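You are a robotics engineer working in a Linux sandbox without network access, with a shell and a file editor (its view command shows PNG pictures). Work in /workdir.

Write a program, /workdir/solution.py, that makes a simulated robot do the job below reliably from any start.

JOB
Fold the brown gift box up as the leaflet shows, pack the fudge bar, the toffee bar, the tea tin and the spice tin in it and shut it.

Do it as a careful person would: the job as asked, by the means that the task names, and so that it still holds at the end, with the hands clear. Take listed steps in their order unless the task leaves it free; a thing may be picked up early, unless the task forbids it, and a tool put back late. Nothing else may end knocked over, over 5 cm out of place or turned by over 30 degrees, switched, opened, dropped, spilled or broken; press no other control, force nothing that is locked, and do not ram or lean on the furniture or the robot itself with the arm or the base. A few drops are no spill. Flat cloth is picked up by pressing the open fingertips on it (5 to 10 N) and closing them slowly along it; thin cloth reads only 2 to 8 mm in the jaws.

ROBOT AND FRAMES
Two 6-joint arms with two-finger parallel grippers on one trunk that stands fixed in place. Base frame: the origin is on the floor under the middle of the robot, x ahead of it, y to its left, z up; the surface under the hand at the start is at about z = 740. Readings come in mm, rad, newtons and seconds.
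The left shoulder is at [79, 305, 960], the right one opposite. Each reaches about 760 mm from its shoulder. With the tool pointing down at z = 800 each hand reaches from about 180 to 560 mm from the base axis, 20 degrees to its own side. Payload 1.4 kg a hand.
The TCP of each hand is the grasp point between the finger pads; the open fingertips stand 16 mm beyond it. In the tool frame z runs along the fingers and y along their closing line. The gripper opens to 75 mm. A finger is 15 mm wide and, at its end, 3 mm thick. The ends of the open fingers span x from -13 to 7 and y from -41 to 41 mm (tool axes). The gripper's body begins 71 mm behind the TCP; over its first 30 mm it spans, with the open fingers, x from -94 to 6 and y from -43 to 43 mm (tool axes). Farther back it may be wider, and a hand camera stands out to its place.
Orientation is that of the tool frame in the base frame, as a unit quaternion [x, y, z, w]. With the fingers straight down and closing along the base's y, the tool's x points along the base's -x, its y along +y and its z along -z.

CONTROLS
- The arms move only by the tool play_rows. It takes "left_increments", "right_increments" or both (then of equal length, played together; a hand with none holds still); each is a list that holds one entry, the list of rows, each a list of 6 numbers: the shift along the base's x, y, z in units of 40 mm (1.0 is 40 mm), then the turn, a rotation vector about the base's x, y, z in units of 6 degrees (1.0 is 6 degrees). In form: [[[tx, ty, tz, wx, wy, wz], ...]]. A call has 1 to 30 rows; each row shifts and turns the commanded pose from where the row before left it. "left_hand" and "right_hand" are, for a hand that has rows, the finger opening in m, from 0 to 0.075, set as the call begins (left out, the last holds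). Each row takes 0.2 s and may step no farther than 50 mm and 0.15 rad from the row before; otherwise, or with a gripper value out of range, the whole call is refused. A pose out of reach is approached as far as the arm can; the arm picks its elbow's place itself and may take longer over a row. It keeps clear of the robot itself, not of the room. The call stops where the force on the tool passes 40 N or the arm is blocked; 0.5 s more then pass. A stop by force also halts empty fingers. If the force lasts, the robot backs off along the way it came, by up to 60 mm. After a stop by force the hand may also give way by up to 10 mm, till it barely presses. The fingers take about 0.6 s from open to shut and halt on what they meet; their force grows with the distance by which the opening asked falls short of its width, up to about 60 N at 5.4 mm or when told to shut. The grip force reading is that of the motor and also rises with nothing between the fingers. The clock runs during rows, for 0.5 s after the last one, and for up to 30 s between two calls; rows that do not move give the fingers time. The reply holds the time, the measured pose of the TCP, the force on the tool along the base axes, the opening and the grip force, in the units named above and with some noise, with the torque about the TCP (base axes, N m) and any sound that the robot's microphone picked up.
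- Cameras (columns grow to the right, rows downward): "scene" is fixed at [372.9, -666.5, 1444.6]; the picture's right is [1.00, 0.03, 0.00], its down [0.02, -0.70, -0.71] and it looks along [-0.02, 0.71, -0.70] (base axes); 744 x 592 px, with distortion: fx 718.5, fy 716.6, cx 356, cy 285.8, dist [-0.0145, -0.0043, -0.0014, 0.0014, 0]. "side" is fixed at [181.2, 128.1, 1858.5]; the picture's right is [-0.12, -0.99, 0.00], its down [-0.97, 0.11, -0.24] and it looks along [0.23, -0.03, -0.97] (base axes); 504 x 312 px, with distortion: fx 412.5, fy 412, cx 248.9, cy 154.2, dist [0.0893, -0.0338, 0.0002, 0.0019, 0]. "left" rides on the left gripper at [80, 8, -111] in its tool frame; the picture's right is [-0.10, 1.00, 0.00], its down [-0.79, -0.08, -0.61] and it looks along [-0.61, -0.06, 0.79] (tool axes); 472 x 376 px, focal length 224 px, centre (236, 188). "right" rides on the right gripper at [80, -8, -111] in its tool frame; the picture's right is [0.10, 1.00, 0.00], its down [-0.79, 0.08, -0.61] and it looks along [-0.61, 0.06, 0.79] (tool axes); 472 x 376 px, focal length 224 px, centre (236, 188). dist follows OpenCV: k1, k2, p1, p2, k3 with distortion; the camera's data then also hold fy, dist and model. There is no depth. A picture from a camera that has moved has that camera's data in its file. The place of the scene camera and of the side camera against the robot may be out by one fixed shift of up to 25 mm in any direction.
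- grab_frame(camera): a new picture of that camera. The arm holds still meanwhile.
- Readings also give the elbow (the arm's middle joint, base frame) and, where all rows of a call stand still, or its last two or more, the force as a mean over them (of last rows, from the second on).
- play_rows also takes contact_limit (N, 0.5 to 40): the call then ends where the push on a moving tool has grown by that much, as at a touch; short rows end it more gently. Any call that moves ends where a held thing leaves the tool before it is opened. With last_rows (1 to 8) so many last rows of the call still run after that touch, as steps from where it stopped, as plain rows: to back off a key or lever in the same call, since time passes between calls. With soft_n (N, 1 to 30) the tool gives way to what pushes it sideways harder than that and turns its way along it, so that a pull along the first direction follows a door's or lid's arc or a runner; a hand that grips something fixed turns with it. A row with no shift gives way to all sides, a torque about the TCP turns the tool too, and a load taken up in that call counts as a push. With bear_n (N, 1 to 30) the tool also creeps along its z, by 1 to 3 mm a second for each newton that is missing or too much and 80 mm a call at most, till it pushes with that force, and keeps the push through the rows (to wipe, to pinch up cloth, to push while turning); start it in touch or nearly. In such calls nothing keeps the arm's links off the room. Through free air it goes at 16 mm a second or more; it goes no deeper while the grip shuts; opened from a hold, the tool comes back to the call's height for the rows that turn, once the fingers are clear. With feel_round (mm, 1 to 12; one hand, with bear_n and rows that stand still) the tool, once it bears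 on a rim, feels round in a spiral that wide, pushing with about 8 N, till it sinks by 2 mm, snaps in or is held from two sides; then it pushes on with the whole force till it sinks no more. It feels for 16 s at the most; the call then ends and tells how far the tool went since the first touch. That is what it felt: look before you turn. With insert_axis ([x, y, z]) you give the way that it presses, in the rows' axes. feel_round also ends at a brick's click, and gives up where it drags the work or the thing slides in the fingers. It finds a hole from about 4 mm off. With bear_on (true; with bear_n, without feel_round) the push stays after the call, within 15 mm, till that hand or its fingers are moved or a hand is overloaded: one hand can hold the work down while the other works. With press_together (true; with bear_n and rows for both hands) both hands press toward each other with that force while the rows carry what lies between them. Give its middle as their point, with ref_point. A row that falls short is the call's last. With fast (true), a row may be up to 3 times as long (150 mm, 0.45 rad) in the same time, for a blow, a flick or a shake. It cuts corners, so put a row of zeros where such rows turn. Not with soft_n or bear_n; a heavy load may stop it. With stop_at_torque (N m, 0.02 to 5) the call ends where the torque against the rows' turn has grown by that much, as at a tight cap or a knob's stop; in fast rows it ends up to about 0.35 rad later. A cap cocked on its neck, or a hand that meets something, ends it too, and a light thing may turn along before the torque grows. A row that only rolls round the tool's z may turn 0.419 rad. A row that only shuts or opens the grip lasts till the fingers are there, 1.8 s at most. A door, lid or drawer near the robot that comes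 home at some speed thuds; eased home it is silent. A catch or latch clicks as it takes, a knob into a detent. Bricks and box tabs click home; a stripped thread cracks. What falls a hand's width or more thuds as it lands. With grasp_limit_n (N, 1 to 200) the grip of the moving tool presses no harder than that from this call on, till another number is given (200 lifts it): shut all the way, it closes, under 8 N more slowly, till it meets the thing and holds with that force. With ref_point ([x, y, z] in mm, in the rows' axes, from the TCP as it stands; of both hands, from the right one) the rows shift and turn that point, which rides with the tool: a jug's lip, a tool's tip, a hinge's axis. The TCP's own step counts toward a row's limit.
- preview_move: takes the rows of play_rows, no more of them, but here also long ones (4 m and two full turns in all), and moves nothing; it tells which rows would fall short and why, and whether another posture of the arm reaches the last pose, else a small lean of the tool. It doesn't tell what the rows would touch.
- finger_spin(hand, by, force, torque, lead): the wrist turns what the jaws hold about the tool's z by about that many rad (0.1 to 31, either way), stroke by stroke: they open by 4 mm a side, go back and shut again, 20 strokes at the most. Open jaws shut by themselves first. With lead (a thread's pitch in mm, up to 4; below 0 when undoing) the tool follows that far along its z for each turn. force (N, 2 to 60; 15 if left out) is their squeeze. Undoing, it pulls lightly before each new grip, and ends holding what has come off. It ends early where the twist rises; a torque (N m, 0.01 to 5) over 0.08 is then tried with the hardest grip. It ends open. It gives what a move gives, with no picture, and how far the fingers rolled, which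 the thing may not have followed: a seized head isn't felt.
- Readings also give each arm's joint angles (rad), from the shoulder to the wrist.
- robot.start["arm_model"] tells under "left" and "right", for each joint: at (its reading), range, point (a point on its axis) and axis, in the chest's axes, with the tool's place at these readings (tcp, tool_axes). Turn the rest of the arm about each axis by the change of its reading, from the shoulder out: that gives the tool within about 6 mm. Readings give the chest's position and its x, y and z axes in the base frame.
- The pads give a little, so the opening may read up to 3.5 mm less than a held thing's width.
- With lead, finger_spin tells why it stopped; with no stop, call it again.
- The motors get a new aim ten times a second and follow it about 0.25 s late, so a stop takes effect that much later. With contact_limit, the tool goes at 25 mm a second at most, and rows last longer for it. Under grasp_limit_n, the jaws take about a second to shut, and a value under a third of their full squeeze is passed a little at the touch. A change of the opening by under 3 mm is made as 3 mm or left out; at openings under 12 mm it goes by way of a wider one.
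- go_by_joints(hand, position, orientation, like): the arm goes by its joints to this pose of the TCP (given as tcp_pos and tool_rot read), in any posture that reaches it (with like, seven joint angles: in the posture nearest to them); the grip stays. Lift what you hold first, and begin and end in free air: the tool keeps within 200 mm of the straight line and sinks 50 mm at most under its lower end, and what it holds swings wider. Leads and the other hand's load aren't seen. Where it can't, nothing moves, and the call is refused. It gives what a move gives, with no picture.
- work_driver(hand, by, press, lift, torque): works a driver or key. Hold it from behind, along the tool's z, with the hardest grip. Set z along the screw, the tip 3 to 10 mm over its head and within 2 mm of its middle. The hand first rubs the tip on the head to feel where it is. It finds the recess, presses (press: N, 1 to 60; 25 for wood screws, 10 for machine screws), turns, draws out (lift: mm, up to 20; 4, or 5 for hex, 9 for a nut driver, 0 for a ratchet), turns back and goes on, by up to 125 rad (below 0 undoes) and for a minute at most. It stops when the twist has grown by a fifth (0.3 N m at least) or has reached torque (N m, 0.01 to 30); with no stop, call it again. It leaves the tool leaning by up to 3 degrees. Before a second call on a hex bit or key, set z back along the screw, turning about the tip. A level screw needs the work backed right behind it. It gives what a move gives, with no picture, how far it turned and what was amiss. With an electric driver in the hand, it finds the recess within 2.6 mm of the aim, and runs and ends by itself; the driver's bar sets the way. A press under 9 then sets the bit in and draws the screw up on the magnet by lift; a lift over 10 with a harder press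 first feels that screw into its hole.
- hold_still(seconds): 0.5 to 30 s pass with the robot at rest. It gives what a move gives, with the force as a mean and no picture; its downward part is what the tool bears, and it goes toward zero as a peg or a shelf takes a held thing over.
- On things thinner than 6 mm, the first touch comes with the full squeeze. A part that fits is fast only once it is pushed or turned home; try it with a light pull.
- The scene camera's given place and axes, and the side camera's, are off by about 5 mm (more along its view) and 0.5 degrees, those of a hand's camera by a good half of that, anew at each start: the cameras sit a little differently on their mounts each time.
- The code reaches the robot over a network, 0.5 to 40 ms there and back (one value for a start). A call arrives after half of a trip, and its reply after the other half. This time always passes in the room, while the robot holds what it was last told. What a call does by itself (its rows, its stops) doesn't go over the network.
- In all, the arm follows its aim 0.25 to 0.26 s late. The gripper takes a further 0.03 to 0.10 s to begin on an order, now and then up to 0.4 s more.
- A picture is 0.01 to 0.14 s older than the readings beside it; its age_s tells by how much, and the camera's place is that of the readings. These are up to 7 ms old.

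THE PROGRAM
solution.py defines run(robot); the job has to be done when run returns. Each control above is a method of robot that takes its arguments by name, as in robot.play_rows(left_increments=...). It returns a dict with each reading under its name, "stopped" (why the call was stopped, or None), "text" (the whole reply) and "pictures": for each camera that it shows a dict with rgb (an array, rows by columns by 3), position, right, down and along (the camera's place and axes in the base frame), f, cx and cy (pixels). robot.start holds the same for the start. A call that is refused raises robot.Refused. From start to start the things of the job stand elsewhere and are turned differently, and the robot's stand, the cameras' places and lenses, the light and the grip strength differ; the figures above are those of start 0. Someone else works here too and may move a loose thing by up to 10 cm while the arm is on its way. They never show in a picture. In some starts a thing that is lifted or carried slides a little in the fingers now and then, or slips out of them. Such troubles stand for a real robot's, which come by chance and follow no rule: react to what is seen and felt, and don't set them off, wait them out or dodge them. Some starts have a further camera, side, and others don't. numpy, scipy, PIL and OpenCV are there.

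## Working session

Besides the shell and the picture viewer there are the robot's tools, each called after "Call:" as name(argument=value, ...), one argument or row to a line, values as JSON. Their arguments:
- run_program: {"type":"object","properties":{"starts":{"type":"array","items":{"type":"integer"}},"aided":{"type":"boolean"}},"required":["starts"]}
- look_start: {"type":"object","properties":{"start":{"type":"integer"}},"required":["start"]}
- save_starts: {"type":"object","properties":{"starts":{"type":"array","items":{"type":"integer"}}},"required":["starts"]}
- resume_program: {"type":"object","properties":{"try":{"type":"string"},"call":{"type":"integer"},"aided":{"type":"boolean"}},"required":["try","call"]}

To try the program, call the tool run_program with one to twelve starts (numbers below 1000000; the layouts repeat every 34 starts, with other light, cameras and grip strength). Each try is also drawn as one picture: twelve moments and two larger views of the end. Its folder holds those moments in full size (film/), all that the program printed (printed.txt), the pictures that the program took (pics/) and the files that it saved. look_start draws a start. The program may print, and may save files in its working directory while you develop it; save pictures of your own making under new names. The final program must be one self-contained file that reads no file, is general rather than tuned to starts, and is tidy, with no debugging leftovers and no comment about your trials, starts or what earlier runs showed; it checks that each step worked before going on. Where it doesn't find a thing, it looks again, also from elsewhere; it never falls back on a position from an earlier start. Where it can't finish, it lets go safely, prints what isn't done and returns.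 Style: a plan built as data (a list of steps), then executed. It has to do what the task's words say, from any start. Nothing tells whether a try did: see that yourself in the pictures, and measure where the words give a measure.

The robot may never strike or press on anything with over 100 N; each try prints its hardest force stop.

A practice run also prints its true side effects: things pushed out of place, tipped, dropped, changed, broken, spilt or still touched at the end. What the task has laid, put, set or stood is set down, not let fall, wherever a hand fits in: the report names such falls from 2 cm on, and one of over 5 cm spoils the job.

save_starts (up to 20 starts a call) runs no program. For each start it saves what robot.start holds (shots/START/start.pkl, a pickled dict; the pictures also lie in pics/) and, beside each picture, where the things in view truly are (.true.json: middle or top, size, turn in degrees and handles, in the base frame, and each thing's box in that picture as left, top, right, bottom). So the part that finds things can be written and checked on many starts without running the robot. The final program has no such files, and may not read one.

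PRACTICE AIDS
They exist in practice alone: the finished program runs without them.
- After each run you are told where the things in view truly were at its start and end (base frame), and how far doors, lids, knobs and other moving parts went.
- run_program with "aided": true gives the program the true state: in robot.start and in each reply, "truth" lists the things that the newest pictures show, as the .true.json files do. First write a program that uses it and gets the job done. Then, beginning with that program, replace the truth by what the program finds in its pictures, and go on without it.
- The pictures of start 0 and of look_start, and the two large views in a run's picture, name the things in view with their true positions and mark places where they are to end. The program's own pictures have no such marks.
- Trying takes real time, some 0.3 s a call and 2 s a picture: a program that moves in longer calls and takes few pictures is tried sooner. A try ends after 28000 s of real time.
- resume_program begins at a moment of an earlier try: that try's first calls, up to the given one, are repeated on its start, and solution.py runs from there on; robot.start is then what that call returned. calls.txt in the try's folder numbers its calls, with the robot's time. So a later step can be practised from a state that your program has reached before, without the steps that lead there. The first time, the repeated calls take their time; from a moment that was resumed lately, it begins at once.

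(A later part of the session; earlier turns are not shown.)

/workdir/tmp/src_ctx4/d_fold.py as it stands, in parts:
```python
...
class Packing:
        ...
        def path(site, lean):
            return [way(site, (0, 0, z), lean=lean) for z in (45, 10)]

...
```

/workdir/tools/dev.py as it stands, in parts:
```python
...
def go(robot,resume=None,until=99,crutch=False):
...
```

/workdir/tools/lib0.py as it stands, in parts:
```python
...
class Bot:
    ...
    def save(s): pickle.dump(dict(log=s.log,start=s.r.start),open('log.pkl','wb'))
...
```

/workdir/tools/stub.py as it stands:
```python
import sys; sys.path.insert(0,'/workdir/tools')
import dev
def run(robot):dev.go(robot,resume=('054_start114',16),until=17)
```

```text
truly, at the end (base frame, mm): brown gift box middle [386.0, 28.0, 741.0], turned -180.0 degrees; fudge bar middle [349.0, 61.0, 754.0], turned 90.0 degrees; brown gift box inside top [386.0, 26.0, 743.0], turned -180.0 degrees; toffee bar middle [420.0, -3.0, 754.0], turned 90.0 degrees; tea tin middle [422.0, 67.0, 754.0], turned 78.0 degrees; spice tin middle [349.0, -14.0, 754.0], turned -77.0 degrees; brown gift box wall top middle [386.0, 104.0, 793.0], turned to 88.8 degrees (shut 90.0, open 0.0); brown gift box right front ear middle [331.0, 104.0, 767.0], turned to 89.6 degrees (shut 90.0, open 0.0); brown gift box front wall middle [386.0, 107.0, 767.0], turned to 89.4 degrees (shut 90.0, open 0.0); brown gift box inner wall middle [386.0, 100.0, 767.0], turned to 90.4 degrees (shut 90.0, open 0.0); brown gift box lid flap middle [386.0, 96.0, 773.0], turned to 87.7 degrees (shut 90.0, open 0.0); brown gift box left front ear middle [441.0, 104.0, 767.0], turned to 89.6 degrees (shut 90.0, open 0.0); brown gift box right back ear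 middle [331.0, -48.0, 767.0], turned to 89.5 degrees (shut 90.0, open 0.0); brown gift box back wall middle [386.0, -52.0, 767.0], turned to 87.5 degrees (shut 90.0, open 0.0); brown gift box lid middle [386.0, 21.0, 793.0], turned to 91.9 degrees (shut 90.0, open 0.0); brown gift box right lid wing middle [308.0, 24.0, 774.0], turned to 93.5 degrees (shut 90.0, open 0.0)
truly, parts that move: brown gift box right front ear turns from 90 (shut) to 0 (open) degrees: -0 at the start, -76.8 to 171.1 on the way, 89.6 at the end; brown gift box right side turns from 90 (shut) to 0 (open) degrees: -0 at the start, -0 to 160.7 on the way, 90.4 at the end; brown gift box front wall turns from 90 (shut) to 0 (open) degrees: -0 at the start, -0 to 90.5 on the way, 89.4 at the end; brown gift box wall top turns from 90 (shut) to 0 (open) degrees: -0 at the start, -0 to 98 on the way, 88.8 at the end; brown gift box inner wall turns from 90 (shut) to 0 (open) degrees: -0 at the start, -0 to 112.4 on the way, 90.4 at the end; brown gift box right back ear turns from 90 (shut) to 0 (open) degrees: 0 at the start, -76.7 to 168.7 on the way, 89.5 at the end; brown gift box lid flap turns from 90 (shut) to 0 (open) degrees: 0 at the start, 0 to 133.9 on the way, 87.7 at the end; brown gift box back wall turns from 90 (shut) to 0 (open) degrees: -0 at the start, -1.8 to 90.5 on the way, 87.5 at the end
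The box is folded, packed and shut.

start 206: the program ran to its end; ended at 814 s after 521 calls; force stops 0; side effects: none; picture: runs/057_start206/film.png
truly, at the start (base frame, mm): brown gift box middle [421.0, 43.0, 741.0], turned 151.0 degrees; fudge bar middle [523.0, 282.0, 751.0], turned 5.0 degrees; brown gift box inside top [420.0, 41.0, 743.0], turned 151.0 degrees; toffee bar middle [469.0, -391.0, 751.0], turned -51.0 degrees; tea tin middle [349.0, 321.0, 751.0], turned -76.0 degrees; spice tin middle [268.0, -333.0, 751.0], turned -74.0 degrees; brown gift box lid middle [322.0, -136.0, 741.0], turned to 0.0 degrees (shut 90.0, open 0.0); brown gift box left lid wing middle [408.0, -187.0, 741.0], turned to 0.0 degrees (shut 90.0, open 0.0); brown gift box lid flap middle [277.0, -219.0, 741.0], turned to 0.0 degrees (shut 90.0, open 0.0); brown gift box back wall middle [370.0, -49.0, 741.0], turned to -0.0 degrees (shut 90.0, open 0.0); brown gift box left back ear middle [467.0, -102.0, 741.0], turned to 0.0 degrees (shut 90.0, open 0.0); brown gift box right side middle [325.0, 96.0, 741.0], turned to -0.0 degrees (shut 90.0, open 0.0); brown gift box right lid wing middle [234.0, -91.0, 741.0], turned to 0.0 degrees (shut 90.0, open 0.0); brown gift box right front ear middle [376.0, 187.0, 741.0], turned to -0.0 degrees (shut 90.0, open 0.0); brown gift box right back ear middle [275.0, 4.0, 741.0], turned to 0.0 degrees (shut 90.0, open 0.0); brown gift box front wall middle [472.0, 134.0, 741.0], turned to -0.0 degrees (shut 90.0, open 0.0)
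truly, at the end (base frame, mm): brown gift box middle [388.0, 26.0, 741.0], turned 180.0 degrees; fudge bar middle [351.0, 57.0, 754.0], turned -90.0 degrees; brown gift box inside top [388.0, 25.0, 743.0], turned 180.0 degrees; toffee bar middle [424.0, -6.0, 754.0], turned 90.0 degrees; brown gift box wall top middle [388.0, 102.0, 793.0], turned to 89.9 degrees (shut 90.0, open 0.0); brown gift box front wall middle [388.0, 106.0, 767.0], turned to 89.4 degrees (shut 90.0, open 0.0); brown gift box inner wall middle [388.0, 98.0, 767.0], turned to 89.2 degrees (shut 90.0, open 0.0); brown gift box lid flap middle [388.0, 94.0, 773.0], turned to 87.7 degrees (shut 90.0, open 0.0); brown gift box left front ear middle [443.0, 102.0, 767.0], turned to 89.6 degrees (shut 90.0, open 0.0); brown gift box right back ear middle [333.0, -50.0, 767.0], turned to 89.5 degrees (shut 90.0, open 0.0); brown gift box back wall middle [388.0, -54.0, 767.0], turned to 87.5 degrees (shut 90.0, open 0.0); brown gift box lid middle [388.0, 19.0, 793.0], turned to 91.9 degrees (shut 90.0, open 0.0); brown gift box right lid wing middle [310.0, 23.0, 774.0], turned to 92.8 degrees (shut 90.0, open 0.0); brown gift box right side middle [304.0, 26.0, 767.0], turned to 89.9 degrees (shut 90.0, open 0.0); brown gift box left back ear middle [444.0, -50.0, 767.0], turned to 89.4 degrees (shut 90.0, open 0.0); brown gift box left lid wing middle [467.0, 22.0, 774.0], turned to 93.0 degrees (shut 90.0, open 0.0)
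truly, parts that move: brown gift box lid turns from 90 (shut) to 0 (open) degrees: 0 at the start, -1.1 to 92.5 on the way, 91.9 at the end; brown gift box left lid wing turns from 90 (shut) to 0 (open) degrees: 0 at the start, 0 to 172 on the way, 93 at the end; brown gift box lid flap turns from 90 (shut) to 0 (open) degrees: 0 at the start, 0 to 131.1 on the way, 87.7 at the end; brown gift box back wall turns from 90 (shut) to 0 (open) degrees: -0 at the start, -1.7 to 90.5 on the way, 87.5 at the end; brown gift box left back ear turns from 90 (shut) to 0 (open) degrees: 0 at the start, -75.9 to 161.2 on the way, 89.4 at the end; brown gift box right side turns from 90 (shut) to 0 (open) degrees: -0 at the start, -0 to 160.9 on the way, 89.9 at the end; brown gift box right lid wing turns from 90 (shut) to 0 (open) degrees: 0 at the start, 0 to 172 on the way, 92.8 at the end; brown gift box right front ear turns from 90 (shut) to 0 (open) degrees: -0 at the start, -77.6 to 169.1 on the way, 89.6 at the end
The box is folded, packed and shut.

start 207: the program ran to its end; ended at 889 s after 561 calls; force stops 0; side effects: none; picture: runs/057_start207/film.png
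truly, at the start (base frame, mm): brown gift box middle [462.0, 22.0, 741.0], turned 156.0 degrees; fudge bar middle [471.0, 487.0, 751.0], turned 90.0 degrees; brown gift box inside top [461.0, 20.0, 743.0], turned 156.0 degrees; toffee bar middle [230.0, -288.0, 751.0], turned 99.0 degrees; tea tin middle [397.0, 354.0, 751.0], turned -39.0 degrees; spice tin middle [506.0, -376.0, 751.0], turned -88.0 degrees; brown gift box right lid wing middle [288.0, -129.0, 741.0], turned to 0.0 degrees (shut 90.0, open 0.0); brown gift box right front ear middle [403.0, 162.0, 741.0], turned to -0.0 degrees (shut 90.0, open 0.0); brown gift box lid middle [380.0, -165.0, 741.0], turned to 0.0 degrees (shut 90.0, open 0.0); brown gift box right back ear middle [320.0, -30.0, 741.0], turned to 0.0 degrees (shut 90.0, open 0.0); brown gift box back wall middle [420.0, -74.0, 741.0], turned to -0.0 degrees (shut 90.0, open 0.0); brown gift box lid flap middle [342.0, -252.0, 741.0], turned to 0.0 degrees (shut 90.0, open 0.0); brown gift box right side middle [361.0, 66.0, 741.0], turned to -0.0 degrees (shut 90.0, open 0.0); brown gift box front wall middle [504.0, 118.0, 741.0], turned to -0.0 degrees (shut 90.0, open 0.0); brown gift box wall top middle [515.0, 144.0, 741.0], turned to -0.0 degrees (shut 90.0, open 0.0); brown gift box left lid wing middle [470.0, -208.0, 741.0], turned to 0.0 degrees (shut 90.0, open 0.0)
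truly, at the end (base frame, mm): brown gift box middle [383.0, 29.0, 741.0], turned -180.0 degrees; fudge bar middle [345.0, 59.0, 754.0], turned -90.0 degrees; brown gift box inside top [383.0, 27.0, 743.0], turned -180.0 degrees; toffee bar middle [418.0, -2.0, 754.0], turned -90.0 degrees; tea tin middle [416.0, 62.0, 754.0], turned -126.0 degrees; spice tin middle [346.0, -9.0, 754.0], turned 18.0 degrees; brown gift box wall top middle [383.0, 105.0, 793.0], turned to 89.7 degrees (shut 90.0, open 0.0); brown gift box right front ear middle [328.0, 105.0, 767.0], turned to 89.6 degrees (shut 90.0, open 0.0); brown gift box front wall middle [383.0, 109.0, 767.0], turned to 89.4 degrees (shut 90.0, open 0.0); brown gift box lid flap middle [383.0, 97.0, 773.0], turned to 87.9 degrees (shut 90.0, open 0.0); brown gift box inner wall middle [383.0, 101.0, 767.0], turned to 89.5 degrees (shut 90.0, open 0.0); brown gift box left front ear middle [437.0, 105.0, 767.0], turned to 89.6 degrees (shut 90.0, open 0.0); brown gift box right back ear middle [328.0, -47.0, 767.0], turned to 89.5 degrees (shut 90.0, open 0.0); brown gift box back wall middle [384.0, -51.0, 767.0], turned to 87.5 degrees (shut 90.0, open 0.0); brown gift box lid middle [383.0, 22.0, 793.0], turned to 91.7 degrees (shut 90.0, open 0.0); brown gift box right lid wing middle [305.0, 25.0, 774.0], turned to 92.8 degrees (shut 90.0, open 0.0)
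truly, parts that move: brown gift box right lid wing turns from 90 (shut) to 0 (open) degrees: 0 at the start, 0 to 172 on the way, 92.8 at the end; brown gift box right front ear turns from 90 (shut) to 0 (open) degrees: -0 at the start, -78.9 to 170 on the way, 89.6 at the end; brown gift box lid turns from 90 (shut) to 0 (open) degrees: 0 at the start, -1.8 to 93.3 on the way, 91.7 at the end; brown gift box right back ear turns from 90 (shut) to 0 (open) degrees: 0 at the start, -78.9 to 171.8 on the way, 89.5 at the end; brown gift box back wall turns from 90 (shut) to 0 (open) degrees: -0 at the start, -1.8 to 90.5 on the way, 87.5 at the end; brown gift box lid flap turns from 90 (shut) to 0 (open) degrees: 0 at the start, 0 to 134.1 on the way, 87.9 at the end; brown gift box right side turns from 90 (shut) to 0 (open) degrees: -0 at the start, -0 to 161.3 on the way, 90.5 at the end; brown gift box front wall turns from 90 (shut) to 0 (open) degrees: -0 at the start, -0 to 90.5 on the way, 89.4 at the end
The box is folded, packed and shut.

start 208: the program ran to its end; ended at 894 s after 573 calls; force stops 0; side effects: none; picture: runs/057_start208/film.png
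truly, at the start (base frame, mm): brown gift box middle [339.0, 127.0, 741.0], turned 154.0 degrees; fudge bar middle [376.0, 493.0, 751.0], turned 108.0 degrees; brown gift box inside top [338.0, 125.0, 743.0], turned 154.0 degrees; toffee bar middle [472.0, -189.0, 751.0], turned 7.0 degrees; tea tin middle [523.0, 450.0, 751.0], turned 14.0 degrees; spice tin middle [418.0, -327.0, 751.0], turned 161.0 degrees; brown gift box lid middle [250.0, -58.0, 741.0], turned to 0.0 degrees (shut 90.0, open 0.0); brown gift box right front ear middle [285.0, 269.0, 741.0], turned to -0.0 degrees (shut 90.0, open 0.0); brown gift box back wall middle [293.0, 32.0, 741.0], turned to -0.0 degrees (shut 90.0, open 0.0); brown gift box left lid wing middle [338.0, -103.0, 741.0], turned to 0.0 degrees (shut 90.0, open 0.0); brown gift box front wall middle [384.0, 221.0, 741.0], turned to -0.0 degrees (shut 90.0, open 0.0); brown gift box wall top middle [396.0, 247.0, 741.0], turned to -0.0 degrees (shut 90.0, open 0.0); brown gift box right side middle [240.0, 174.0, 741.0], turned to -0.0 degrees (shut 90.0, open 0.0); brown gift box right lid wing middle [160.0, -18.0, 741.0], turned to 0.0 degrees (shut 90.0, open 0.0); brown gift box lid flap middle [209.0, -143.0, 741.0], turned to 0.0 degrees (shut 90.0, open 0.0); brown gift box inner wall middle [409.0, 273.0, 741.0], turned to 0.0 degrees (shut 90.0, open 0.0)
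truly, at the end (base frame, mm): brown gift box middle [385.0, 31.0, 741.0], turned -180.0 degrees; fudge bar middle [346.0, 59.0, 754.0], turned -90.0 degrees; brown gift box inside top [385.0, 29.0, 743.0], turned -180.0 degrees; tea tin middle [420.0, 64.0, 754.0], turned -96.0 degrees; spice tin middle [348.0, -7.0, 754.0], turned -101.0 degrees; brown gift box wall top middle [385.0, 107.0, 793.0], turned to 89.3 degrees (shut 90.0, open 0.0); brown gift box right front ear middle [330.0, 107.0, 767.0], turned to 89.6 degrees (shut 90.0, open 0.0); brown gift box front wall middle [385.0, 110.0, 767.0], turned to 89.4 degrees (shut 90.0, open 0.0); brown gift box lid flap middle [385.0, 99.0, 774.0], turned to 88.1 degrees (shut 90.0, open 0.0); brown gift box inner wall middle [385.0, 103.0, 767.0], turned to 89.9 degrees (shut 90.0, open 0.0); brown gift box left front ear middle [440.0, 107.0, 767.0], turned to 89.6 degrees (shut 90.0, open 0.0); brown gift box right back ear middle [330.0, -45.0, 767.0], turned to 89.5 degrees (shut 90.0, open 0.0); brown gift box back wall middle [385.0, -49.0, 767.0], turned to 87.4 degrees (shut 90.0, open 0.0); brown gift box lid middle [385.0, 24.0, 794.0], turned to 91.5 degrees (shut 90.0, open 0.0); brown gift box right lid wing middle [307.0, 27.0, 774.0], turned to 92.8 degrees (shut 90.0, open 0.0); brown gift box right side middle [301.0, 31.0, 767.0], turned to 90.2 degrees (shut 90.0, open 0.0)
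truly, parts that move: brown gift box lid turns from 90 (shut) to 0 (open) degrees: 0 at the start, -1.8 to 93.8 on the way, 91.5 at the end; brown gift box right front ear turns from 90 (shut) to 0 (open) degrees: -0 at the start, -77.4 to 169.4 on the way, 89.6 at the end; brown gift box back wall turns from 90 (shut) to 0 (open) degrees: -0 at the start, -1.9 to 90.5 on the way, 87.4 at the end; brown gift box left lid wing turns from 90 (shut) to 0 (open) degrees: 0 at the start, 0 to 172 on the way, 93.6 at the end; brown gift box front wall turns from 90 (shut) to 0 (open) degrees: -0 at the start, -0 to 90.5 on the way, 89.4 at the end; brown gift box wall top turns from 90 (shut) to 0 (open) degrees: -0 at the start, -0 to 97.5 on the way, 89.3 at the end; brown gift box right side turns from 90 (shut) to 0 (open) degrees: -0 at the start, -0 to 160.8 on the way, 90.2 at the end; brown gift box right lid wing turns from 90 (shut) to 0 (open) degrees: 0 at the start, 0 to 172 on the way, 92.8 at the end
The box is folded, packed and shut.

start 209: the program ran to its end; ended at 890 s after 553 calls; force stops 0; side effects: none; picture: runs/057_start209/film.png
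truly, at the start (base frame, mm): brown gift box middle [490.0, 120.0, 741.0], turned -32.0 degrees; fudge bar middle [474.0, 495.0, 751.0], turned 6.0 degrees; brown gift box inside top [490.0, 122.0, 743.0], turned -32.0 degrees; toffee bar middle [409.0, -186.0, 751.0], turned 97.0 degrees; tea tin middle [425.0, 387.0, 751.0], turned 170.0 degrees; spice tin middle [551.0, -314.0, 751.0], turned 47.0 degrees; brown gift box left side middle [396.0, 178.0, 741.0], turned to -0.0 degrees (shut 90.0, open 0.0); brown gift box left back ear middle [452.0, 266.0, 741.0], turned to 0.0 degrees (shut 90.0, open 0.0); brown gift box left front ear middle [341.0, 89.0, 741.0], turned to -0.0 degrees (shut 90.0, open 0.0); brown gift box inner wall middle [404.0, -18.0, 741.0], turned to -0.0 degrees (shut 90.0, open 0.0); brown gift box left lid wing middle [515.0, 349.0, 741.0], turned to 0.0 degrees (shut 90.0, open 0.0); brown gift box wall top middle [419.0, 7.0, 741.0], turned to -0.0 degrees (shut 90.0, open 0.0); brown gift box back wall middle [545.0, 209.0, 741.0], turned to -0.0 degrees (shut 90.0, open 0.0); brown gift box front wall middle [434.0, 31.0, 741.0], turned to -0.0 degrees (shut 90.0, open 0.0); brown gift box lid middle [597.0, 294.0, 741.0], turned to 0.0 degrees (shut 90.0, open 0.0); brown gift box right front ear middle [527.0, -27.0, 741.0], turned to -0.0 degrees (shut 90.0, open 0.0)
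truly, at the end (base frame, mm): brown gift box middle [385.0, -26.0, 741.0], turned 0.0 degrees; fudge bar middle [420.0, 4.0, 754.0], turned -90.0 degrees; brown gift box inside top [385.0, -25.0, 743.0], turned 0.0 degrees; toffee bar middle [346.0, -59.0, 754.0], turned 90.0 degrees; tea tin middle [348.0, 11.0, 754.0], turned 62.0 degrees; spice tin middle [419.0, -66.0, 754.0], turned 137.0 degrees; brown gift box wall top middle [385.0, -102.0, 793.0], turned to 89.8 degrees (shut 90.0, open 0.0); brown gift box left front ear middle [330.0, -102.0, 767.0], turned to 89.6 degrees (shut 90.0, open 0.0); brown gift box front wall middle [385.0, -106.0, 767.0], turned to 89.4 degrees (shut 90.0, open 0.0); brown gift box lid flap middle [385.0, -94.0, 773.0], turned to 87.8 degrees (shut 90.0, open 0.0); brown gift box inner wall middle [385.0, -98.0, 767.0], turned to 89.4 degrees (shut 90.0, open 0.0); brown gift box right front ear middle [440.0, -102.0, 767.0], turned to 89.6 degrees (shut 90.0, open 0.0); brown gift box left back ear middle [330.0, 50.0, 767.0], turned to 89.5 degrees (shut 90.0, open 0.0); brown gift box back wall middle [386.0, 54.0, 767.0], turned to 87.5 degrees (shut 90.0, open 0.0); brown gift box lid middle [385.0, -19.0, 793.0], turned to 91.8 degrees (shut 90.0, open 0.0); brown gift box right back ear middle [441.0, 50.0, 767.0], turned to 89.5 degrees (shut 90.0, open 0.0)
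truly, parts that move: brown gift box left side turns from 90 (shut) to 0 (open) degrees: -0 at the start, -0 to 159.9 on the way, 90 at the end; brown gift box left back ear turns from 90 (shut) to 0 (open) degrees: 0 at the start, -73.9 to 168.3 on the way, 89.5 at the end; brown gift box left front ear turns from 90 (shut) to 0 (open) degrees: -0 at the start, -74 to 170.5 on the way, 89.6 at the end; brown gift box inner wall turns from 90 (shut) to 0 (open) degrees: -0 at the start, -0 to 108.9 on the way, 89.4 at the end; brown gift box left lid wing turns from 90 (shut) to 0 (open) degrees: 0 at the start, 0 to 172 on the way, 92.7 at the end; brown gift box wall top turns from 90 (shut) to 0 (open) degrees: -0 at the start, -0 to 98 on the way, 89.8 at the end; brown gift box back wall turns from 90 (shut) to 0 (open) degrees: -0 at the start, -1.8 to 90.5 on the way, 87.5 at the end; brown gift box front wall turns from 90 (shut) to 0 (open) degrees: -0 at the start, -0 to 90.5 on the way, 89.4 at the end
The box is folded, packed and shut.

start 210: the program ran to its end; ended at 384 s after 256 calls; force stops 0; side effects: none; picture: runs/057_start210/film.png
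truly, at the start (base frame, mm): brown gift box middle [408.0, -57.0, 741.0], turned -20.0 degrees; fudge bar middle [543.0, 381.0, 751.0], turned -100.0 degrees; brown gift box inside top [408.0, -55.0, 743.0], turned -20.0 degrees; toffee bar middle [337.0, -446.0, 751.0], turned -46.0 degrees; tea tin middle [266.0, 134.0, 751.0], turned -132.0 degrees; spice tin middle [412.0, -334.0, 751.0], turned -167.0 degrees; brown gift box wall top middle [363.0, -183.0, 741.0], turned to -0.0 degrees (shut 90.0, open 0.0); brown gift box inner wall middle [353.0, -210.0, 741.0], turned to -0.0 degrees (shut 90.0, open 0.0); brown gift box front wall middle [373.0, -156.0, 741.0], turned to -0.0 degrees (shut 90.0, open 0.0); brown gift box left back ear middle [340.0, 78.0, 741.0], turned to 0.0 degrees (shut 90.0, open 0.0); brown gift box left side middle [305.0, -20.0, 741.0], turned to -0.0 degrees (shut 90.0, open 0.0); brown gift box left front ear middle [269.0, -119.0, 741.0], turned to -0.0 degrees (shut 90.0, open 0.0); brown gift box right front ear middle [476.0, -193.0, 741.0], turned to -0.0 degrees (shut 90.0, open 0.0); brown gift box left lid wing middle [384.0, 172.0, 741.0], turned to 0.0 degrees (shut 90.0, open 0.0); brown gift box back wall middle [443.0, 42.0, 741.0], turned to -0.0 degrees (shut 90.0, open 0.0); brown gift box right side middle [511.0, -94.0, 741.0], turned to -0.0 degrees (shut 90.0, open 0.0)
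truly, at the end (base frame, mm): brown gift box middle [386.0, -104.0, 742.0], turned 0.0 degrees; fudge bar middle [543.0, 381.0, 751.0], turned -100.0 degrees; brown gift box inside top [386.0, -102.0, 743.0], turned 0.0 degrees; toffee bar middle [337.0, -446.0, 751.0], turned -46.0 degrees; tea tin middle [407.0, 401.0, 751.0], turned -59.0 degrees; spice tin middle [469.0, -399.0, 751.0], turned 179.0 degrees; brown gift box inner wall middle [387.0, -266.0, 742.0], turned to -0.0 degrees (shut 90.0, open 0.0); brown gift box left front ear middle [287.0, -209.0, 762.0], turned to -0.0 degrees (shut 90.0, open 0.0); brown gift box wall top middle [387.0, -237.0, 742.0], turned to -0.0 degrees (shut 90.0, open 0.0); brown gift box front wall middle [387.0, -208.0, 742.0], turned to 0.6 degrees (shut 90.0, open 0.0); brown gift box lid flap middle [385.0, 196.0, 742.0], turned to 0.0 degrees (shut 90.0, open 0.0); brown gift box right front ear middle [477.0, -208.0, 766.0], turned to -1.2 degrees (shut 90.0, open 0.0); brown gift box left side middle [287.0, -104.0, 762.0], turned to 53.2 degrees (shut 90.0, open 0.0); brown gift box left lid wing middle [287.0, 104.0, 742.0], turned to 0.4 degrees (shut 90.0, open 0.0); brown gift box lid middle [386.0, 101.0, 741.0], turned to 0.2 degrees (shut 90.0, open 0.0); brown gift box right side middle [477.0, -103.0, 766.0], turned to 76.0 degrees (shut 90.0, open 0.0)
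truly, parts that move: brown gift box wall top turns from 90 (shut) to 0 (open) degrees: -0 at the start, -0.1 to -0 on the way, -0 at the end; brown gift box inner wall turns from 90 (shut) to 0 (open) degrees: -0 at the start, -0 to -0 on the way, -0 at the end; brown gift box front wall turns from 90 (shut) to 0 (open) degrees: -0 at the start, -0 to 0.7 on the way, 0.6 at the end; brown gift box left back ear turns from 90 (shut) to 0 (open) degrees: 0 at the start, 0 to 0 on the way, -0 at the end; brown gift box left side turns from 90 (shut) to 0 (open) degrees: -0 at the start, -0 to 109.1 on the way, 53.2 at the end; brown gift box left front ear turns from 90 (shut) to 0 (open) degrees: -0 at the start, -0.1 to -0 on the way, -0 at the end; brown gift box right front ear turns from 90 (shut) to 0 (open) degrees: -0 at the start, -4.2 to 0.1 on the way, -1.2 at the end; brown gift box left lid wing turns from 90 (shut) to 0 (open) degrees: 0 at the start, 0 to 0.4 on the way, 0.4 at the end
fold the far side up: the far side does not stay up
fold the far side up: the far side does not stay up
fold the far side up: the far side does not stay up
fold the far side up: the far side does not stay up
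Not done: fold the far side up, square the sides, fold the front ears in, fold the back ears in, straighten the far side, start the front wall, lock the front wall, fold the near wing, fold the far wing, fold the flap, square the wings, fold the back wall up, pack the toffee bar, pack the spice tin, pack the fudge bar, pack the tea tin, shut the lid

start 211: the program ran to its end; ended at 892 s after 573 calls; force stops 0; side effects: none; picture: runs/057_start211/film.png
truly, at the start (base frame, mm): brown gift box middle [481.0, -55.0, 741.0], turned 30.0 degrees; fudge bar middle [610.0, 298.0, 751.0], turned -130.0 degrees; brown gift box inside top [480.0, -53.0, 743.0], turned 30.0 degrees; toffee bar middle [407.0, -373.0, 751.0], turned -20.0 degrees; tea tin middle [431.0, 411.0, 751.0], turned 29.0 degrees; spice tin middle [439.0, -282.0, 751.0], turned -67.0 degrees; brown gift box left side middle [385.0, -109.0, 741.0], turned to -0.0 degrees (shut 90.0, open 0.0); brown gift box left back ear middle [334.0, -19.0, 741.0], turned to 0.0 degrees (shut 90.0, open 0.0); brown gift box left front ear middle [438.0, -200.0, 741.0], turned to -0.0 degrees (shut 90.0, open 0.0); brown gift box left lid wing middle [292.0, 76.0, 741.0], turned to 0.0 degrees (shut 90.0, open 0.0); brown gift box back wall middle [429.0, 36.0, 741.0], turned to -0.0 degrees (shut 90.0, open 0.0); brown gift box front wall middle [533.0, -146.0, 741.0], turned to -0.0 degrees (shut 90.0, open 0.0); brown gift box wall top middle [547.0, -171.0, 741.0], turned to -0.0 degrees (shut 90.0, open 0.0); brown gift box inner wall middle [561.0, -196.0, 741.0], turned to -0.0 degrees (shut 90.0, open 0.0); brown gift box lid middle [379.0, 122.0, 741.0], turned to 0.0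 degrees (shut 90.0, open 0.0); brown gift box lid flap middle [332.0, 205.0, 741.0], turned to 0.0 degrees (shut 90.0, open 0.0)
truly, at the end (base frame, mm): brown gift box middle [385.0, -32.0, 741.0], turned -1.0 degrees; fudge bar middle [419.0, -1.0, 754.0], turned 90.0 degrees; brown gift box inside top [385.0, -30.0, 743.0], turned -1.0 degrees; toffee bar middle [346.0, -62.0, 754.0], turned 90.0 degrees; tea tin middle [347.0, 6.0, 754.0], turned -77.0 degrees; spice tin middle [418.0, -67.0, 754.0], turned 11.0 degrees; brown gift box wall top middle [385.0, -108.0, 793.0], turned to 89.4 degrees (shut 90.0, open 0.0); brown gift box left front ear middle [330.0, -107.0, 767.0], turned to 89.6 degrees (shut 90.0, open 0.0); brown gift box front wall middle [384.0, -111.0, 767.0], turned to 89.4 degrees (shut 90.0, open 0.0); brown gift box lid flap middle [385.0, -99.0, 774.0], turned to 88.0 degrees (shut 90.0, open 0.0); brown gift box inner wall middle [385.0, -104.0, 767.0], turned to 89.8 degrees (shut 90.0, open 0.0); brown gift box right front ear middle [439.0, -108.0, 767.0], turned to 89.6 degrees (shut 90.0, open 0.0); brown gift box left back ear middle [331.0, 45.0, 767.0], turned to 89.5 degrees (shut 90.0, open 0.0); brown gift box back wall middle [386.0, 49.0, 767.0], turned to 87.5 degrees (shut 90.0, open 0.0); brown gift box lid middle [385.0, -24.0, 794.0], turned to 91.6 degrees (shut 90.0, open 0.0); brown gift box left lid wing middle [307.0, -27.0, 774.0], turned to 93.9 degrees (shut 90.0, open 0.0)
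truly, parts that move: brown gift box left side turns from 90 (shut) to 0 (open) degrees: -0 at the start, -0 to 161 on the way, 90 at the end; brown gift box left back ear turns from 90 (shut) to 0 (open) degrees: 0 at the start, -78 to 171.8 on the way, 89.5 at the end; brown gift box left front ear turns from 90 (shut) to 0 (open) degrees: -0 at the start, -78.1 to 169.9 on the way, 89.6 at the end; brown gift box left lid wing turns from 90 (shut) to 0 (open) degrees: 0 at the start, 0 to 172 on the way, 93.9 at the end; brown gift box back wall turns from 90 (shut) to 0 (open) degrees: -0 at the start, -1.9 to 90.5 on the way, 87.5 at the end; brown gift box front wall turns from 90 (shut) to 0 (open) degrees: -0 at the start, -0 to 90.5 on the way, 89.4 at the end; brown gift box wall top turns from 90 (shut) to 0 (open) degrees: -0 at the start, -0.1 to 97.9 on the way, 89.4 at the end; brown gift box inner wall turns from 90 (shut) to 0 (open) degrees: -0 at the start, -0 to 113.9 on the way, 89.8 at the end
The box is folded, packed and shut.
```

```bash
cd /workdir
cp solution.py tmp/sol057.py; ls runs/057_start210/ runs/057_start210/pics | tail -30; cat src/b_see.py | sed -n 1,200p
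```

```text
230_right.json
230_right.png
231_scene.json
231_scene.png
233_right.json
233_right.png
234_scene.json
234_scene.png
245_right.json
245_right.png
246_scene.json
246_scene.png
253_scene.json
253_scene.png
255_right.json
255_right.png
256_scene.json
256_scene.png
258_right.json
258_right.png
259_scene.json
259_scene.png
261_right.json
261_right.png
262_scene.json
262_scene.png
273_right.json
273_right.png
274_scene.json
274_scene.png


# ---------------------------------------------------------------- the box and the sweets

Panel = namedtuple('Panel', 'parent crease out outline')
Sweet = namedtuple('Sweet', 'size round hues saturation')


def both_ways(*half):
    return [*half, *[(-x, y) for x, y in reversed(half)]]


def cut_blank():
    """The panels of the flat blank. Its axes: x across from the near to the far side, y from the front toward the lid."""
    panels = {
        'floor': Panel(None, (0, 0), (0, 1), both_ways((84, -79.1), (84, 79.1))),
        'front wall': Panel('floor', (0, -79.1), (0, -1), both_ways((84, -130.1), (84, -79.1))),
        'wall top': Panel('front wall', (0, -130.1), (0, -1), both_ways((81, -136.8), (81, -130.1))),
        'inner wall': Panel('wall top', (0, -136.8), (0, -1),
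                            both_ways((28, -185.5), (29.5, -188.3), (61.5, -188.3), (63, -185.5), (79, -185.5), (81, -136.8))),
        'back wall': Panel('floor', (0, 79.1), (0, 1), both_ways((84, 79.1), (84, 130.1))),
        'lid': Panel('back wall', (0, 130.1), (0, 1), both_ways((79.5, 130.1), (79.5, 278.2))),
        'flap': Panel('lid', (0, 278.2), (0, 1), both_ways((74, 278.2), (63, 320))),
    }
    side = [(84, -75.8), (135.4, -75.8), (135.4, 75.8), (84, 75.8)]
    ear = [(86, 75.8), (133, 75.8), (133, 114), (122, 133.5), (86, 133.5)]
    wing = [(79.5, 135), (86, 137), (96, 143), (105, 152), (114, 165), (122, 182), (122, 254), (79.5, 270)]
    for where, x in (('near', -1), ('far', 1)):
        panels[where + ' side'] = Panel('floor', (84 * x, 0), (x, 0), np.multiply(side, (x, 1)))
        panels[where + ' wing'] = Panel('lid', (79.5 * x, 0), (x, 0), np.multiply(wing, (x, 1)))
        for end, y in (('front', -1), ('back', 1)):
            panels[f'{where} {end} ear'] = Panel(where + ' side', (0, 75.8 * y), (0, y), np.multiply(ear, (x, y)))
    return panels


PANELS = cut_blank()
SWEETS = {
    'fudge bar': Sweet((44, 62, 22), False, (30, 55), 0.62),
    'toffee bar': Sweet((44, 62, 22), False, (-15, 17), 0.5),
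    'tea tin': Sweet((51, 51, 23), True, (70, 170), 0.25),
    'spice tin': Sweet((51, 51, 23), True, (200, 245), 0.31),
}


def panel_poses(angles):
    poses = {None: frame(origin=UP * CARD / 2)}
    for name, panel in PANELS.items():
        rotation, pivot = turn((panel.out[1], -panel.out[0], 0), angles[name]), np.array([*panel.crease, 0])
        poses[name] = poses[panel.parent] @ frame(rotation, pivot - rotation @ pivot)
    return np.array([poses[name] for name in PANELS])


def sample_rims():
    """Points along the edges of all panels, the edges' directions there, and the panels' numbers."""
    samples = []
    for number, panel in enumerate(PANELS.values()):
        corners = np.pad(np.array(panel.outline, float), ((0, 0), (0, 1)))
        for first, second in zip(corners, np.roll(corners, 1, 0)):
            count = int(norm(second - first) / 4.5)
            samples += [(first + (second - first) * (k + 0.5) / count, unit(second - first), number) for k in range(count)]
    return [np.array(column) for column in zip(*samples)]


RIM, RIM_WAY, RIM_PANEL = sample_rims()


# ---------------------------------------------------------------- seeing

Match = namedtuple('Match', 'box angles camera spread seen missed strain')
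Sighting = namedtuple('Sighting', 'site misfit')
FOCUS = frame(origin=(0, 0, 180))
WORK_AREA = np.array(list(product(range(240, 700, 20), range(-400, 401, 20), [TABLE])))


class Picture:
    def __init__(self, data):
        self.rgb = data['rgb']
        self.focal, self.middle = np.array([data['f'], data.get('fy', data['f'])]), np.array([data['cx'], data['cy']]) - 0.5
        self.distortion = data.get('dist', np.zeros(5))
        self.given = self.pose = camera_pose(data)
        self.play = (15, 0.5)
        smooth = cv2.GaussianBlur(self.rgb.astype(np.float32), (0, 0), 0.7)
        self.hue, self.saturation, self.value = cv2.cvtColor(smooth, cv2.COLOR_RGB2HSV).transpose(2, 0, 1)
        red, green, blue = np.log(smooth + 4).transpose(2, 0, 1)
        self.cardness, self.warmth = 2.6 * green - 1.6 * red - blue, red - blue
        spots = self.project(WORK_AREA)
        self.table_warmth = np.percentile([0.45, *read_at(self.warmth, spots[self.shows(spots)])], 85)

    def is_brown(self, warmth):
        """Whether a colour can be that of the card or the table."""
        return (warmth > max(self.table_warmth - 0.29, 0.15)) & (warmth < self.table_warmth + 0.46)

    def pixels(self, points):
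        """Where points in the camera's axes are shown."""
        x, y = (points[..., k] / np.maximum(points[..., 2], 10) for k in (0, 1))
        (k1, k2, p1, p2, k3), r = self.distortion, np.minimum(x * x + y * y, 1)
        gain = 1 + r * (k1 + r * (k2 + r * k3)) + 2 * (p1 * y + p2 * x)
        return np.stack([x * gain + p2 * r, y * gain + p1 * r], -1) * self.focal + self.middle

    def project(self, points):
        return self.pixels(place(inverse(self.pose), points))

    def shows(self, pixels, border=4):
        return ((pixels > border) & (pixels < np.array(self.rgb.shape[1::-1]) - 1 - border)).all(-1)

    def cast(self, points, height=0):
        """Where the lines of sight through points meet a level over the table."""
        eye = self.pose[:3, 3]
        return eye + (points - eye) * (eye[2] - TABLE - height) / np.maximum(eye[2] - points[..., 2:], 1)


def read_at(layer, pixels, order=1):
    return map_coordinates(layer, [pixels[..., 1], pixels[..., 0]], order=order, mode='nearest')


def silhouette(shape, poses, to_pixels):
    mask = np.zeros(shape, np.uint8)
    for pose, panel in zip(poses, PANELS.values()):
        for height in (-CARD / 2, 0, CARD / 2):
            corners = to_pixels(place(pose, [(*corner, height) for corner in panel.outline]))
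            cv2.fillPoly(mask, [np.round(corners * 8).astype(np.int32)], 1, shift=3)
    return mask


def search_box(picture, box, angles, turns, radius):
    """The best place for the box within a radius, by the contrast along its outline."""
    cell, half = 4, 100
    count = half + int(radius / cell)
    grid = np.stack(np.meshgrid(*[np.arange(-count, count + 1) * cell] * 2, [0]), -1)[:, :, 0] + box[:3, 3]
    pixels = picture.project(grid)
    usable = (picture.shows(pixels) & picture.is_brown(read_at(picture.warmth, pixels))).astype(np.float32)
    values = read_at(cv2.GaussianBlur(picture.cardness, (0, 0), 1), pixels)
    level = np.median(values[usable > 0]) if usable.any() else 0
    values = np.clip(values - level, -0.12, 0.12) * usable
    values -= cv2.GaussianBlur(values, (0, 0), 5) / (cv2.GaussianBlur(usable, (0, 0), 5) + 1e-3) * usable
    found, poses = [], panel_poses(angles)
    for angle in turns:
        turned = nudged(box, (0, 0, angle))
        mask = silhouette((2 * half + 1,) * 2, turned @ poses, lambda points: (picture.cast(points) - box[:3, 3])[:, :2] / cell + half)
        _, score, _, spot = cv2.minMaxLoc(cv2.matchTemplate(values, mask.astype(np.float32), cv2.TM_CCORR))
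        found.append((frame(origin=(*(np.array(spot) + half - count) * cell, 0)) @ turned, score))
    return max(found, key=lambda entry: entry[1])[0]


def trace_outline(picture, poses, reach):
    """Follows the expected outline and finds the true edge within reach pixels of it.

    Gives the samples' points and panels, the outward normals in the picture, and how far out the edge is (nan if unseen).
    """
    mask = silhouette(picture.cardness.shape, poses, picture.pixels)
    middle, ahead, above = (picture.pixels(place_each(poses[RIM_PANEL], RIM + step)) for step in (0, RIM_WAY, UP))
    along = unit(ahead - middle)
    normal, depth = along[:, ::-1] * (1, -1), norm(above - middle)[:, None] * CARD / 2 + 2
    normal *= np.where(read_at(mask, middle + normal * depth, 0), -1, 1)[:, None]
    points = RIM + np.sign(((above - middle) * normal).sum(1))[:, None] * UP * CARD / 2
    spots = picture.pixels(place_each(poses[RIM_PANEL], points))
    covered = np.array([read_at(mask, spots + normal * k, 0) for k in (-6, -3, 2, 4, 7)]).T
    keep = picture.shows(spots, 6) & (covered == (1, 1, 0, 0, 0)).all(1)
    points, panels, spots, normal, along = (column[keep] for column in (points, RIM_PANEL, spots, normal, along))
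    steps = np.arange(-reach - 6, reach + 7)
    strips = spots[:, None, None] + normal[:, None, None] * steps[:, None, None] + along[:, None, None] * np.arange(-2, 3)[:, None]
    profile, warmth = read_at(picture.cardness, strips).mean(2), read_at(picture.warmth, strips).mean(2)
    foreign = maximum_filter1d(~picture.is_brown(warmth), 7, axis=1)[:, 6:-6]
    blur = 3 if reach > 10 else 1.6
    drop = -gaussian_filter1d(profile, blur, order=1, axis=1)[:, 6:-6] * blur * 2.5
    peaks = (drop[:, 1:-1] >= drop[:, :-2]) & (drop[:, 1:-1] > drop[:, 2:]) & (drop[:, 1:-1] > 0.025) & ~foreign[:, 1:-1]
    best = (peaks * np.minimum(drop[:, 1:-1], 0.09) * (1 - 0.4 * (steps[7:-7] / reach) ** 2)).argmax(1) + 1
    before, top, after = (drop[np.arange(len(best)), best + k] for k in (-1, 0, 1))
    offset = np.where(peaks.any(1), best - reach + 0.5 * (before - after) / np.minimum(before - 2 * top + after, -1e-9), np.nan)
    keep = peaks.any(1) & (abs(offset) < 2) | ~foreign[:, reach] | peaks.any(1) & (reach > 10)
    return points[keep], panels[keep], normal[keep], offset[keep]


def match_box(pictures, box, angles, loose=(), box_play=(30, 10), reaches=(20, 14, 9, 6, 4), slack=1):
    """Fits the box's place, the angles of the loose panels and the cameras' poses to the outline in some pictures."""
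    play = np.concatenate([box_play[:1], box_play, [15] * len(loose), *[np.repeat(p.play, 3) * slack for p in pictures]]) + 1e-3
    values, shared = np.zeros(len(play)), 3 + len(loose)

    def state(values, number=0):
        moved = nudged(box, values)
        bent = {**angles, **{name: angles[name] + more for name, more in zip(loose, values[3:])}}
        camera = pictures[number].pose @ FOCUS @ twist(values[shared + 6 * number:][:6]) @ inverse(FOCUS)
        return moved, bent, camera, inverse(camera) @ moved @ panel_poses(bent)

    def measure(number, reach):
        picture, own = pictures[number], np.r_[:shared, shared + 6 * number + np.arange(6)]
        points, panels, normal, offset = trace_outline(picture, state(values, number)[3], reach)
        shown = [(picture.pixels(place_each(state(values + step, number)[3][panels], points)) * normal).sum(1)
                 for step in (0, *np.eye(len(play))[own] / 10)]
        return (shown[1:] - shown[0]).T @ np.eye(len(play))[own] * 10, offset

    for reach in reaches:
        slopes, offset = map(np.concatenate, zip(*(measure(number, reach) for number in range(len(pictures)))))
        found, offset, change = np.isfinite(offset), np.nan_to_num(offset), np.zeros(len(play))
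        for scale in np.geomspace(reach / 2, max(reach / 8, 0.7), 6):
            weights = found / (1 + ((offset - slopes @ change) / scale) ** 2) / (4 * scale) ** 2
            sharpness = slopes.T @ (slopes * weights[:, None]) + np.diag(play ** -2)
            change = np.linalg.solve(sharpness, slopes.T @ (weights * offset) - values / play ** 2)
        values = values + change
    good = found & (abs(offset - slopes @ change) < 1.8)
```

```bash
cd /workdir && cat > solution.py <<'EOF'
import sys; sys.path.insert(0,'/workdir/tools')
import dev
def run(robot):dev.go(robot,until=5)
EOF
python - <<'EOF'
from PIL import Image
ims=[Image.open(f'runs/057_start210/pics/{n}.png') for n in ('245_right','273_right','274_scene')]
W=sum(i.width for i in ims);m=Image.new('RGB',(W,max(i.height for i in ims)));x=0
for i in ims:m.paste(i,(x,0));x+=i.width
m.save('tmp/m.png')
EOF
sed -n 200,254p src/b_see.py; cat tools/relook.py tools/lv.py
```

```text
    good = found & (abs(offset - slopes @ change) < 1.8)
    return Match(*state(values)[:3], np.linalg.inv(sharpness), good.sum(), (~good).sum(), ((values / play)[shared:] ** 2).sum())


def merit(match):
    return match.seen - match.missed - 3 * match.strain


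def sight_cut_edge(picture, box, angles, panel):
    """The angle of a side, an ear or a wing by its upper edge, where the open flutes of the card look speckled."""
    speckle = abs(cv2.cornerMinEigenVal(picture.value / np.percentile(picture.value[:200], 70), 5)) ** 0.5
    number, choices = list(PANELS).index(panel), range(-70, 135) if panel.endswith('ear') else range(25, 120)
    edge, slips = RIM[(RIM_PANEL == number) & (abs(RIM[:, 0]) > 121)], np.outer(range(-4, 5), box[:3, 1])[:, None]
    points = np.array([place(box @ panel_poses({**angles, panel: angle})[number], edge) + slips for angle in choices])
    pixels = picture.project(points)
    scores = (np.tanh(read_at(speckle, pixels) / 0.1) * picture.shows(pixels)).mean(2).max(1)
    require(scores.max() > 1.5 * np.median(scores), f'the {panel} is not in sight')
    return choices[scores.argmax()]


def corners_of(sweet):
    turns = np.arange(0, 360, 15)
    plan = np.c_[cos(turns), sin(turns)] if sweet.round else np.array(list(product((-1, 1), repeat=2)))
    return np.array([(x / 2, y / 2, z) for x, y in plan for z in (0, 1)]) * sweet.size


def patches_of(picture, sweet):
    """The outlines of the patches of a sweet's colour, for several limits of saturation."""
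    tinted = ((picture.hue - sweet.hues[0]) % 360 < np.ptp(sweet.hues)) & (picture.value > 20)
    for limit in sweet.saturation + np.linspace(-0.1, 0.1, 5):
        mask = cv2.morphologyEx(np.uint8(tinted & (picture.saturation > limit)), cv2.MORPH_CLOSE, np.ones((3, 3)))
        yield from (outline[:, 0] for outline in cv2.findContours(mask, cv2.RETR_LIST, cv2.CHAIN_APPROX_NONE)[0] if len(outline) > 40)


def sight_sweet(picture, sweet):
    """The sites of the patches that have a sweet's colour and shape; one without the white label has to fit closely."""
    turns, corners, found = np.arange(0, 360, 10), corners_of(sweet), []
    ways, label = np.array([cos(turns), sin(turns)]), list(product(range(-12, 13, 4), range(-12, 13, 4), sweet.size[2:]))
    pale = picture.value * (1 - picture.saturation)
    for outline in patches_of(picture, sweet):
        ray = picture.pose[:3, :3] @ (*(outline.mean(0) - picture.middle) / picture.focal, 1)
        depth = (picture.pose[2, 3] - TABLE - 12) / max(-ray[2], 0.01)
        spot, scale, extent = picture.pose[:3, 3] + ray * depth, depth / picture.focal[0], (outline @ ways).max(0) + 0.3
        if not (140 < spot[0] < 820 and abs(spot[1]) < 720 and 35 < np.ptp(outline, 0).max() * scale < 120):
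            continue

        def errors(values):
            return ((picture.project(place(on_table(*values), corners)) @ ways).max(0) - extent) * scale

        fits = [least_squares(errors, (*spot[:2], yaw), loss='soft_l1', max_nfev=15) for yaw in (10, 70, 130)[2 * sweet.round:]]
        best = min(fits, key=lambda fit: fit.cost)
        top = picture.project(place(on_table(*best.x), label))
        white = (read_at(picture.saturation, top) < 0.33) & (read_at(pale, top) > 1.5 * np.percentile(read_at(pale, outline), 40))
        found.append(Sighting(on_table(*best.x), abs(best.fun).mean() + 6 * (white.mean() < 0.4)))
    return sorted((sighting for sighting in found if sighting.misfit < 7.5), key=lambda sighting: sighting.misfit)
"""relook.py RUN_startS ... : replays the logged looks with the present code; prints the bad ones"""
import sys,os,pickle,time;sys.path[:0]=['/workdir/tools','/workdir']
from core import *
from dev import ab,fi
for r in sys.argv[1:]:
    L=pickle.load(open(f'/workdir/runs/{r}/log.pkl','rb'))['log'];E=[];EA=[];out=[]
    for i,e in enumerate(L):
        if 'tbox' not in e or e['n']<int(os.environ.get('N',0)):continue
        class J(Looking):
            def picture(s,arm=None):
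                x=L[i-1] if arm else e;p=Picture(x['data']);p.pose,p.play=x['pose'],x['play'];return p
        j=J();j.box,j.angles=e['box'],dict(e['angles']);g,ed=e['guesses'],e.get('edges',[])
        if 'edges' not in e and '88' in str(g):
            ps=[k for x in g for k in x[0]];g,ed=(),[PANELS[p].parent for p in ps if 'ear' in p]+ps
        if os.environ.get('FRONT'):g,ed=[[dict(zip(FRONT,s)) for s in FRONT_STATES]],[]
        names=[k for x in g for k in x[0]]+list(ed);A=e['tangles'];bad=''
        try:j.look(1,g,ed,"'lid': 42" in str(g))
        except Trouble as t:bad=str(t)
        d,w=gap(e['tbox'],j.box);E.append(norm(d));EA+=[abs(j.angles[k]-A[k]) for k in names]
        if bad or norm(d)>6 or any(abs(j.angles[k]-A[k])>11 for k in names):out.append(f"{e['n']} {fi([*d[:2],np.degrees(w[2])])} "+' '.join(f'{ab(k)} {j.angles[k]:.0f}/{A[k]:.0f}' for k in names)+' '+bad)
    print(r,len(E),np.percentile(E,(50,90)).round(1),np.percentile(EA,(50,90)).round(1),*out,sep=' | ')
"""lv.py RUN_startS call call ... : logged pictures with the true (green) outline"""
import sys,os,pickle;sys.path[:0]=['/workdir/tools','/workdir']
from ov import *
os.path.exists('/workdir/tmp/m.png') and os.remove('/workdir/tmp/m.png')
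L=pickle.load(open(f'/workdir/runs/{sys.argv[1]}/log.pkl','rb'))['log'];ims=[];k=float(os.environ.get('K',1))
for n in map(int,sys.argv[2:]):
    i=min(range(len(L)),key=lambda i:abs(L[i]['n']-n));e=L[i];t=e if 'tbox' in e else L[min(i+1,len(L)-1)];p=Picture(e['data']);p.pose=e['pose']
    im=overlay(p,t['tbox'],t['tangles'],k=k) if 'tbox' in t and os.environ.get('O') else cv2.resize(p.rgb[...,::-1],None,fx=k,fy=k,interpolation=cv2.INTER_CUBIC)
    ims.append(crop(p,e['box'],im,k,int(472*k),int(int(os.environ.get('H',280))*k)))
mont(ims,'/workdir/tmp/m.png',int(os.environ.get('C',2)),labels=sys.argv[2:])
```

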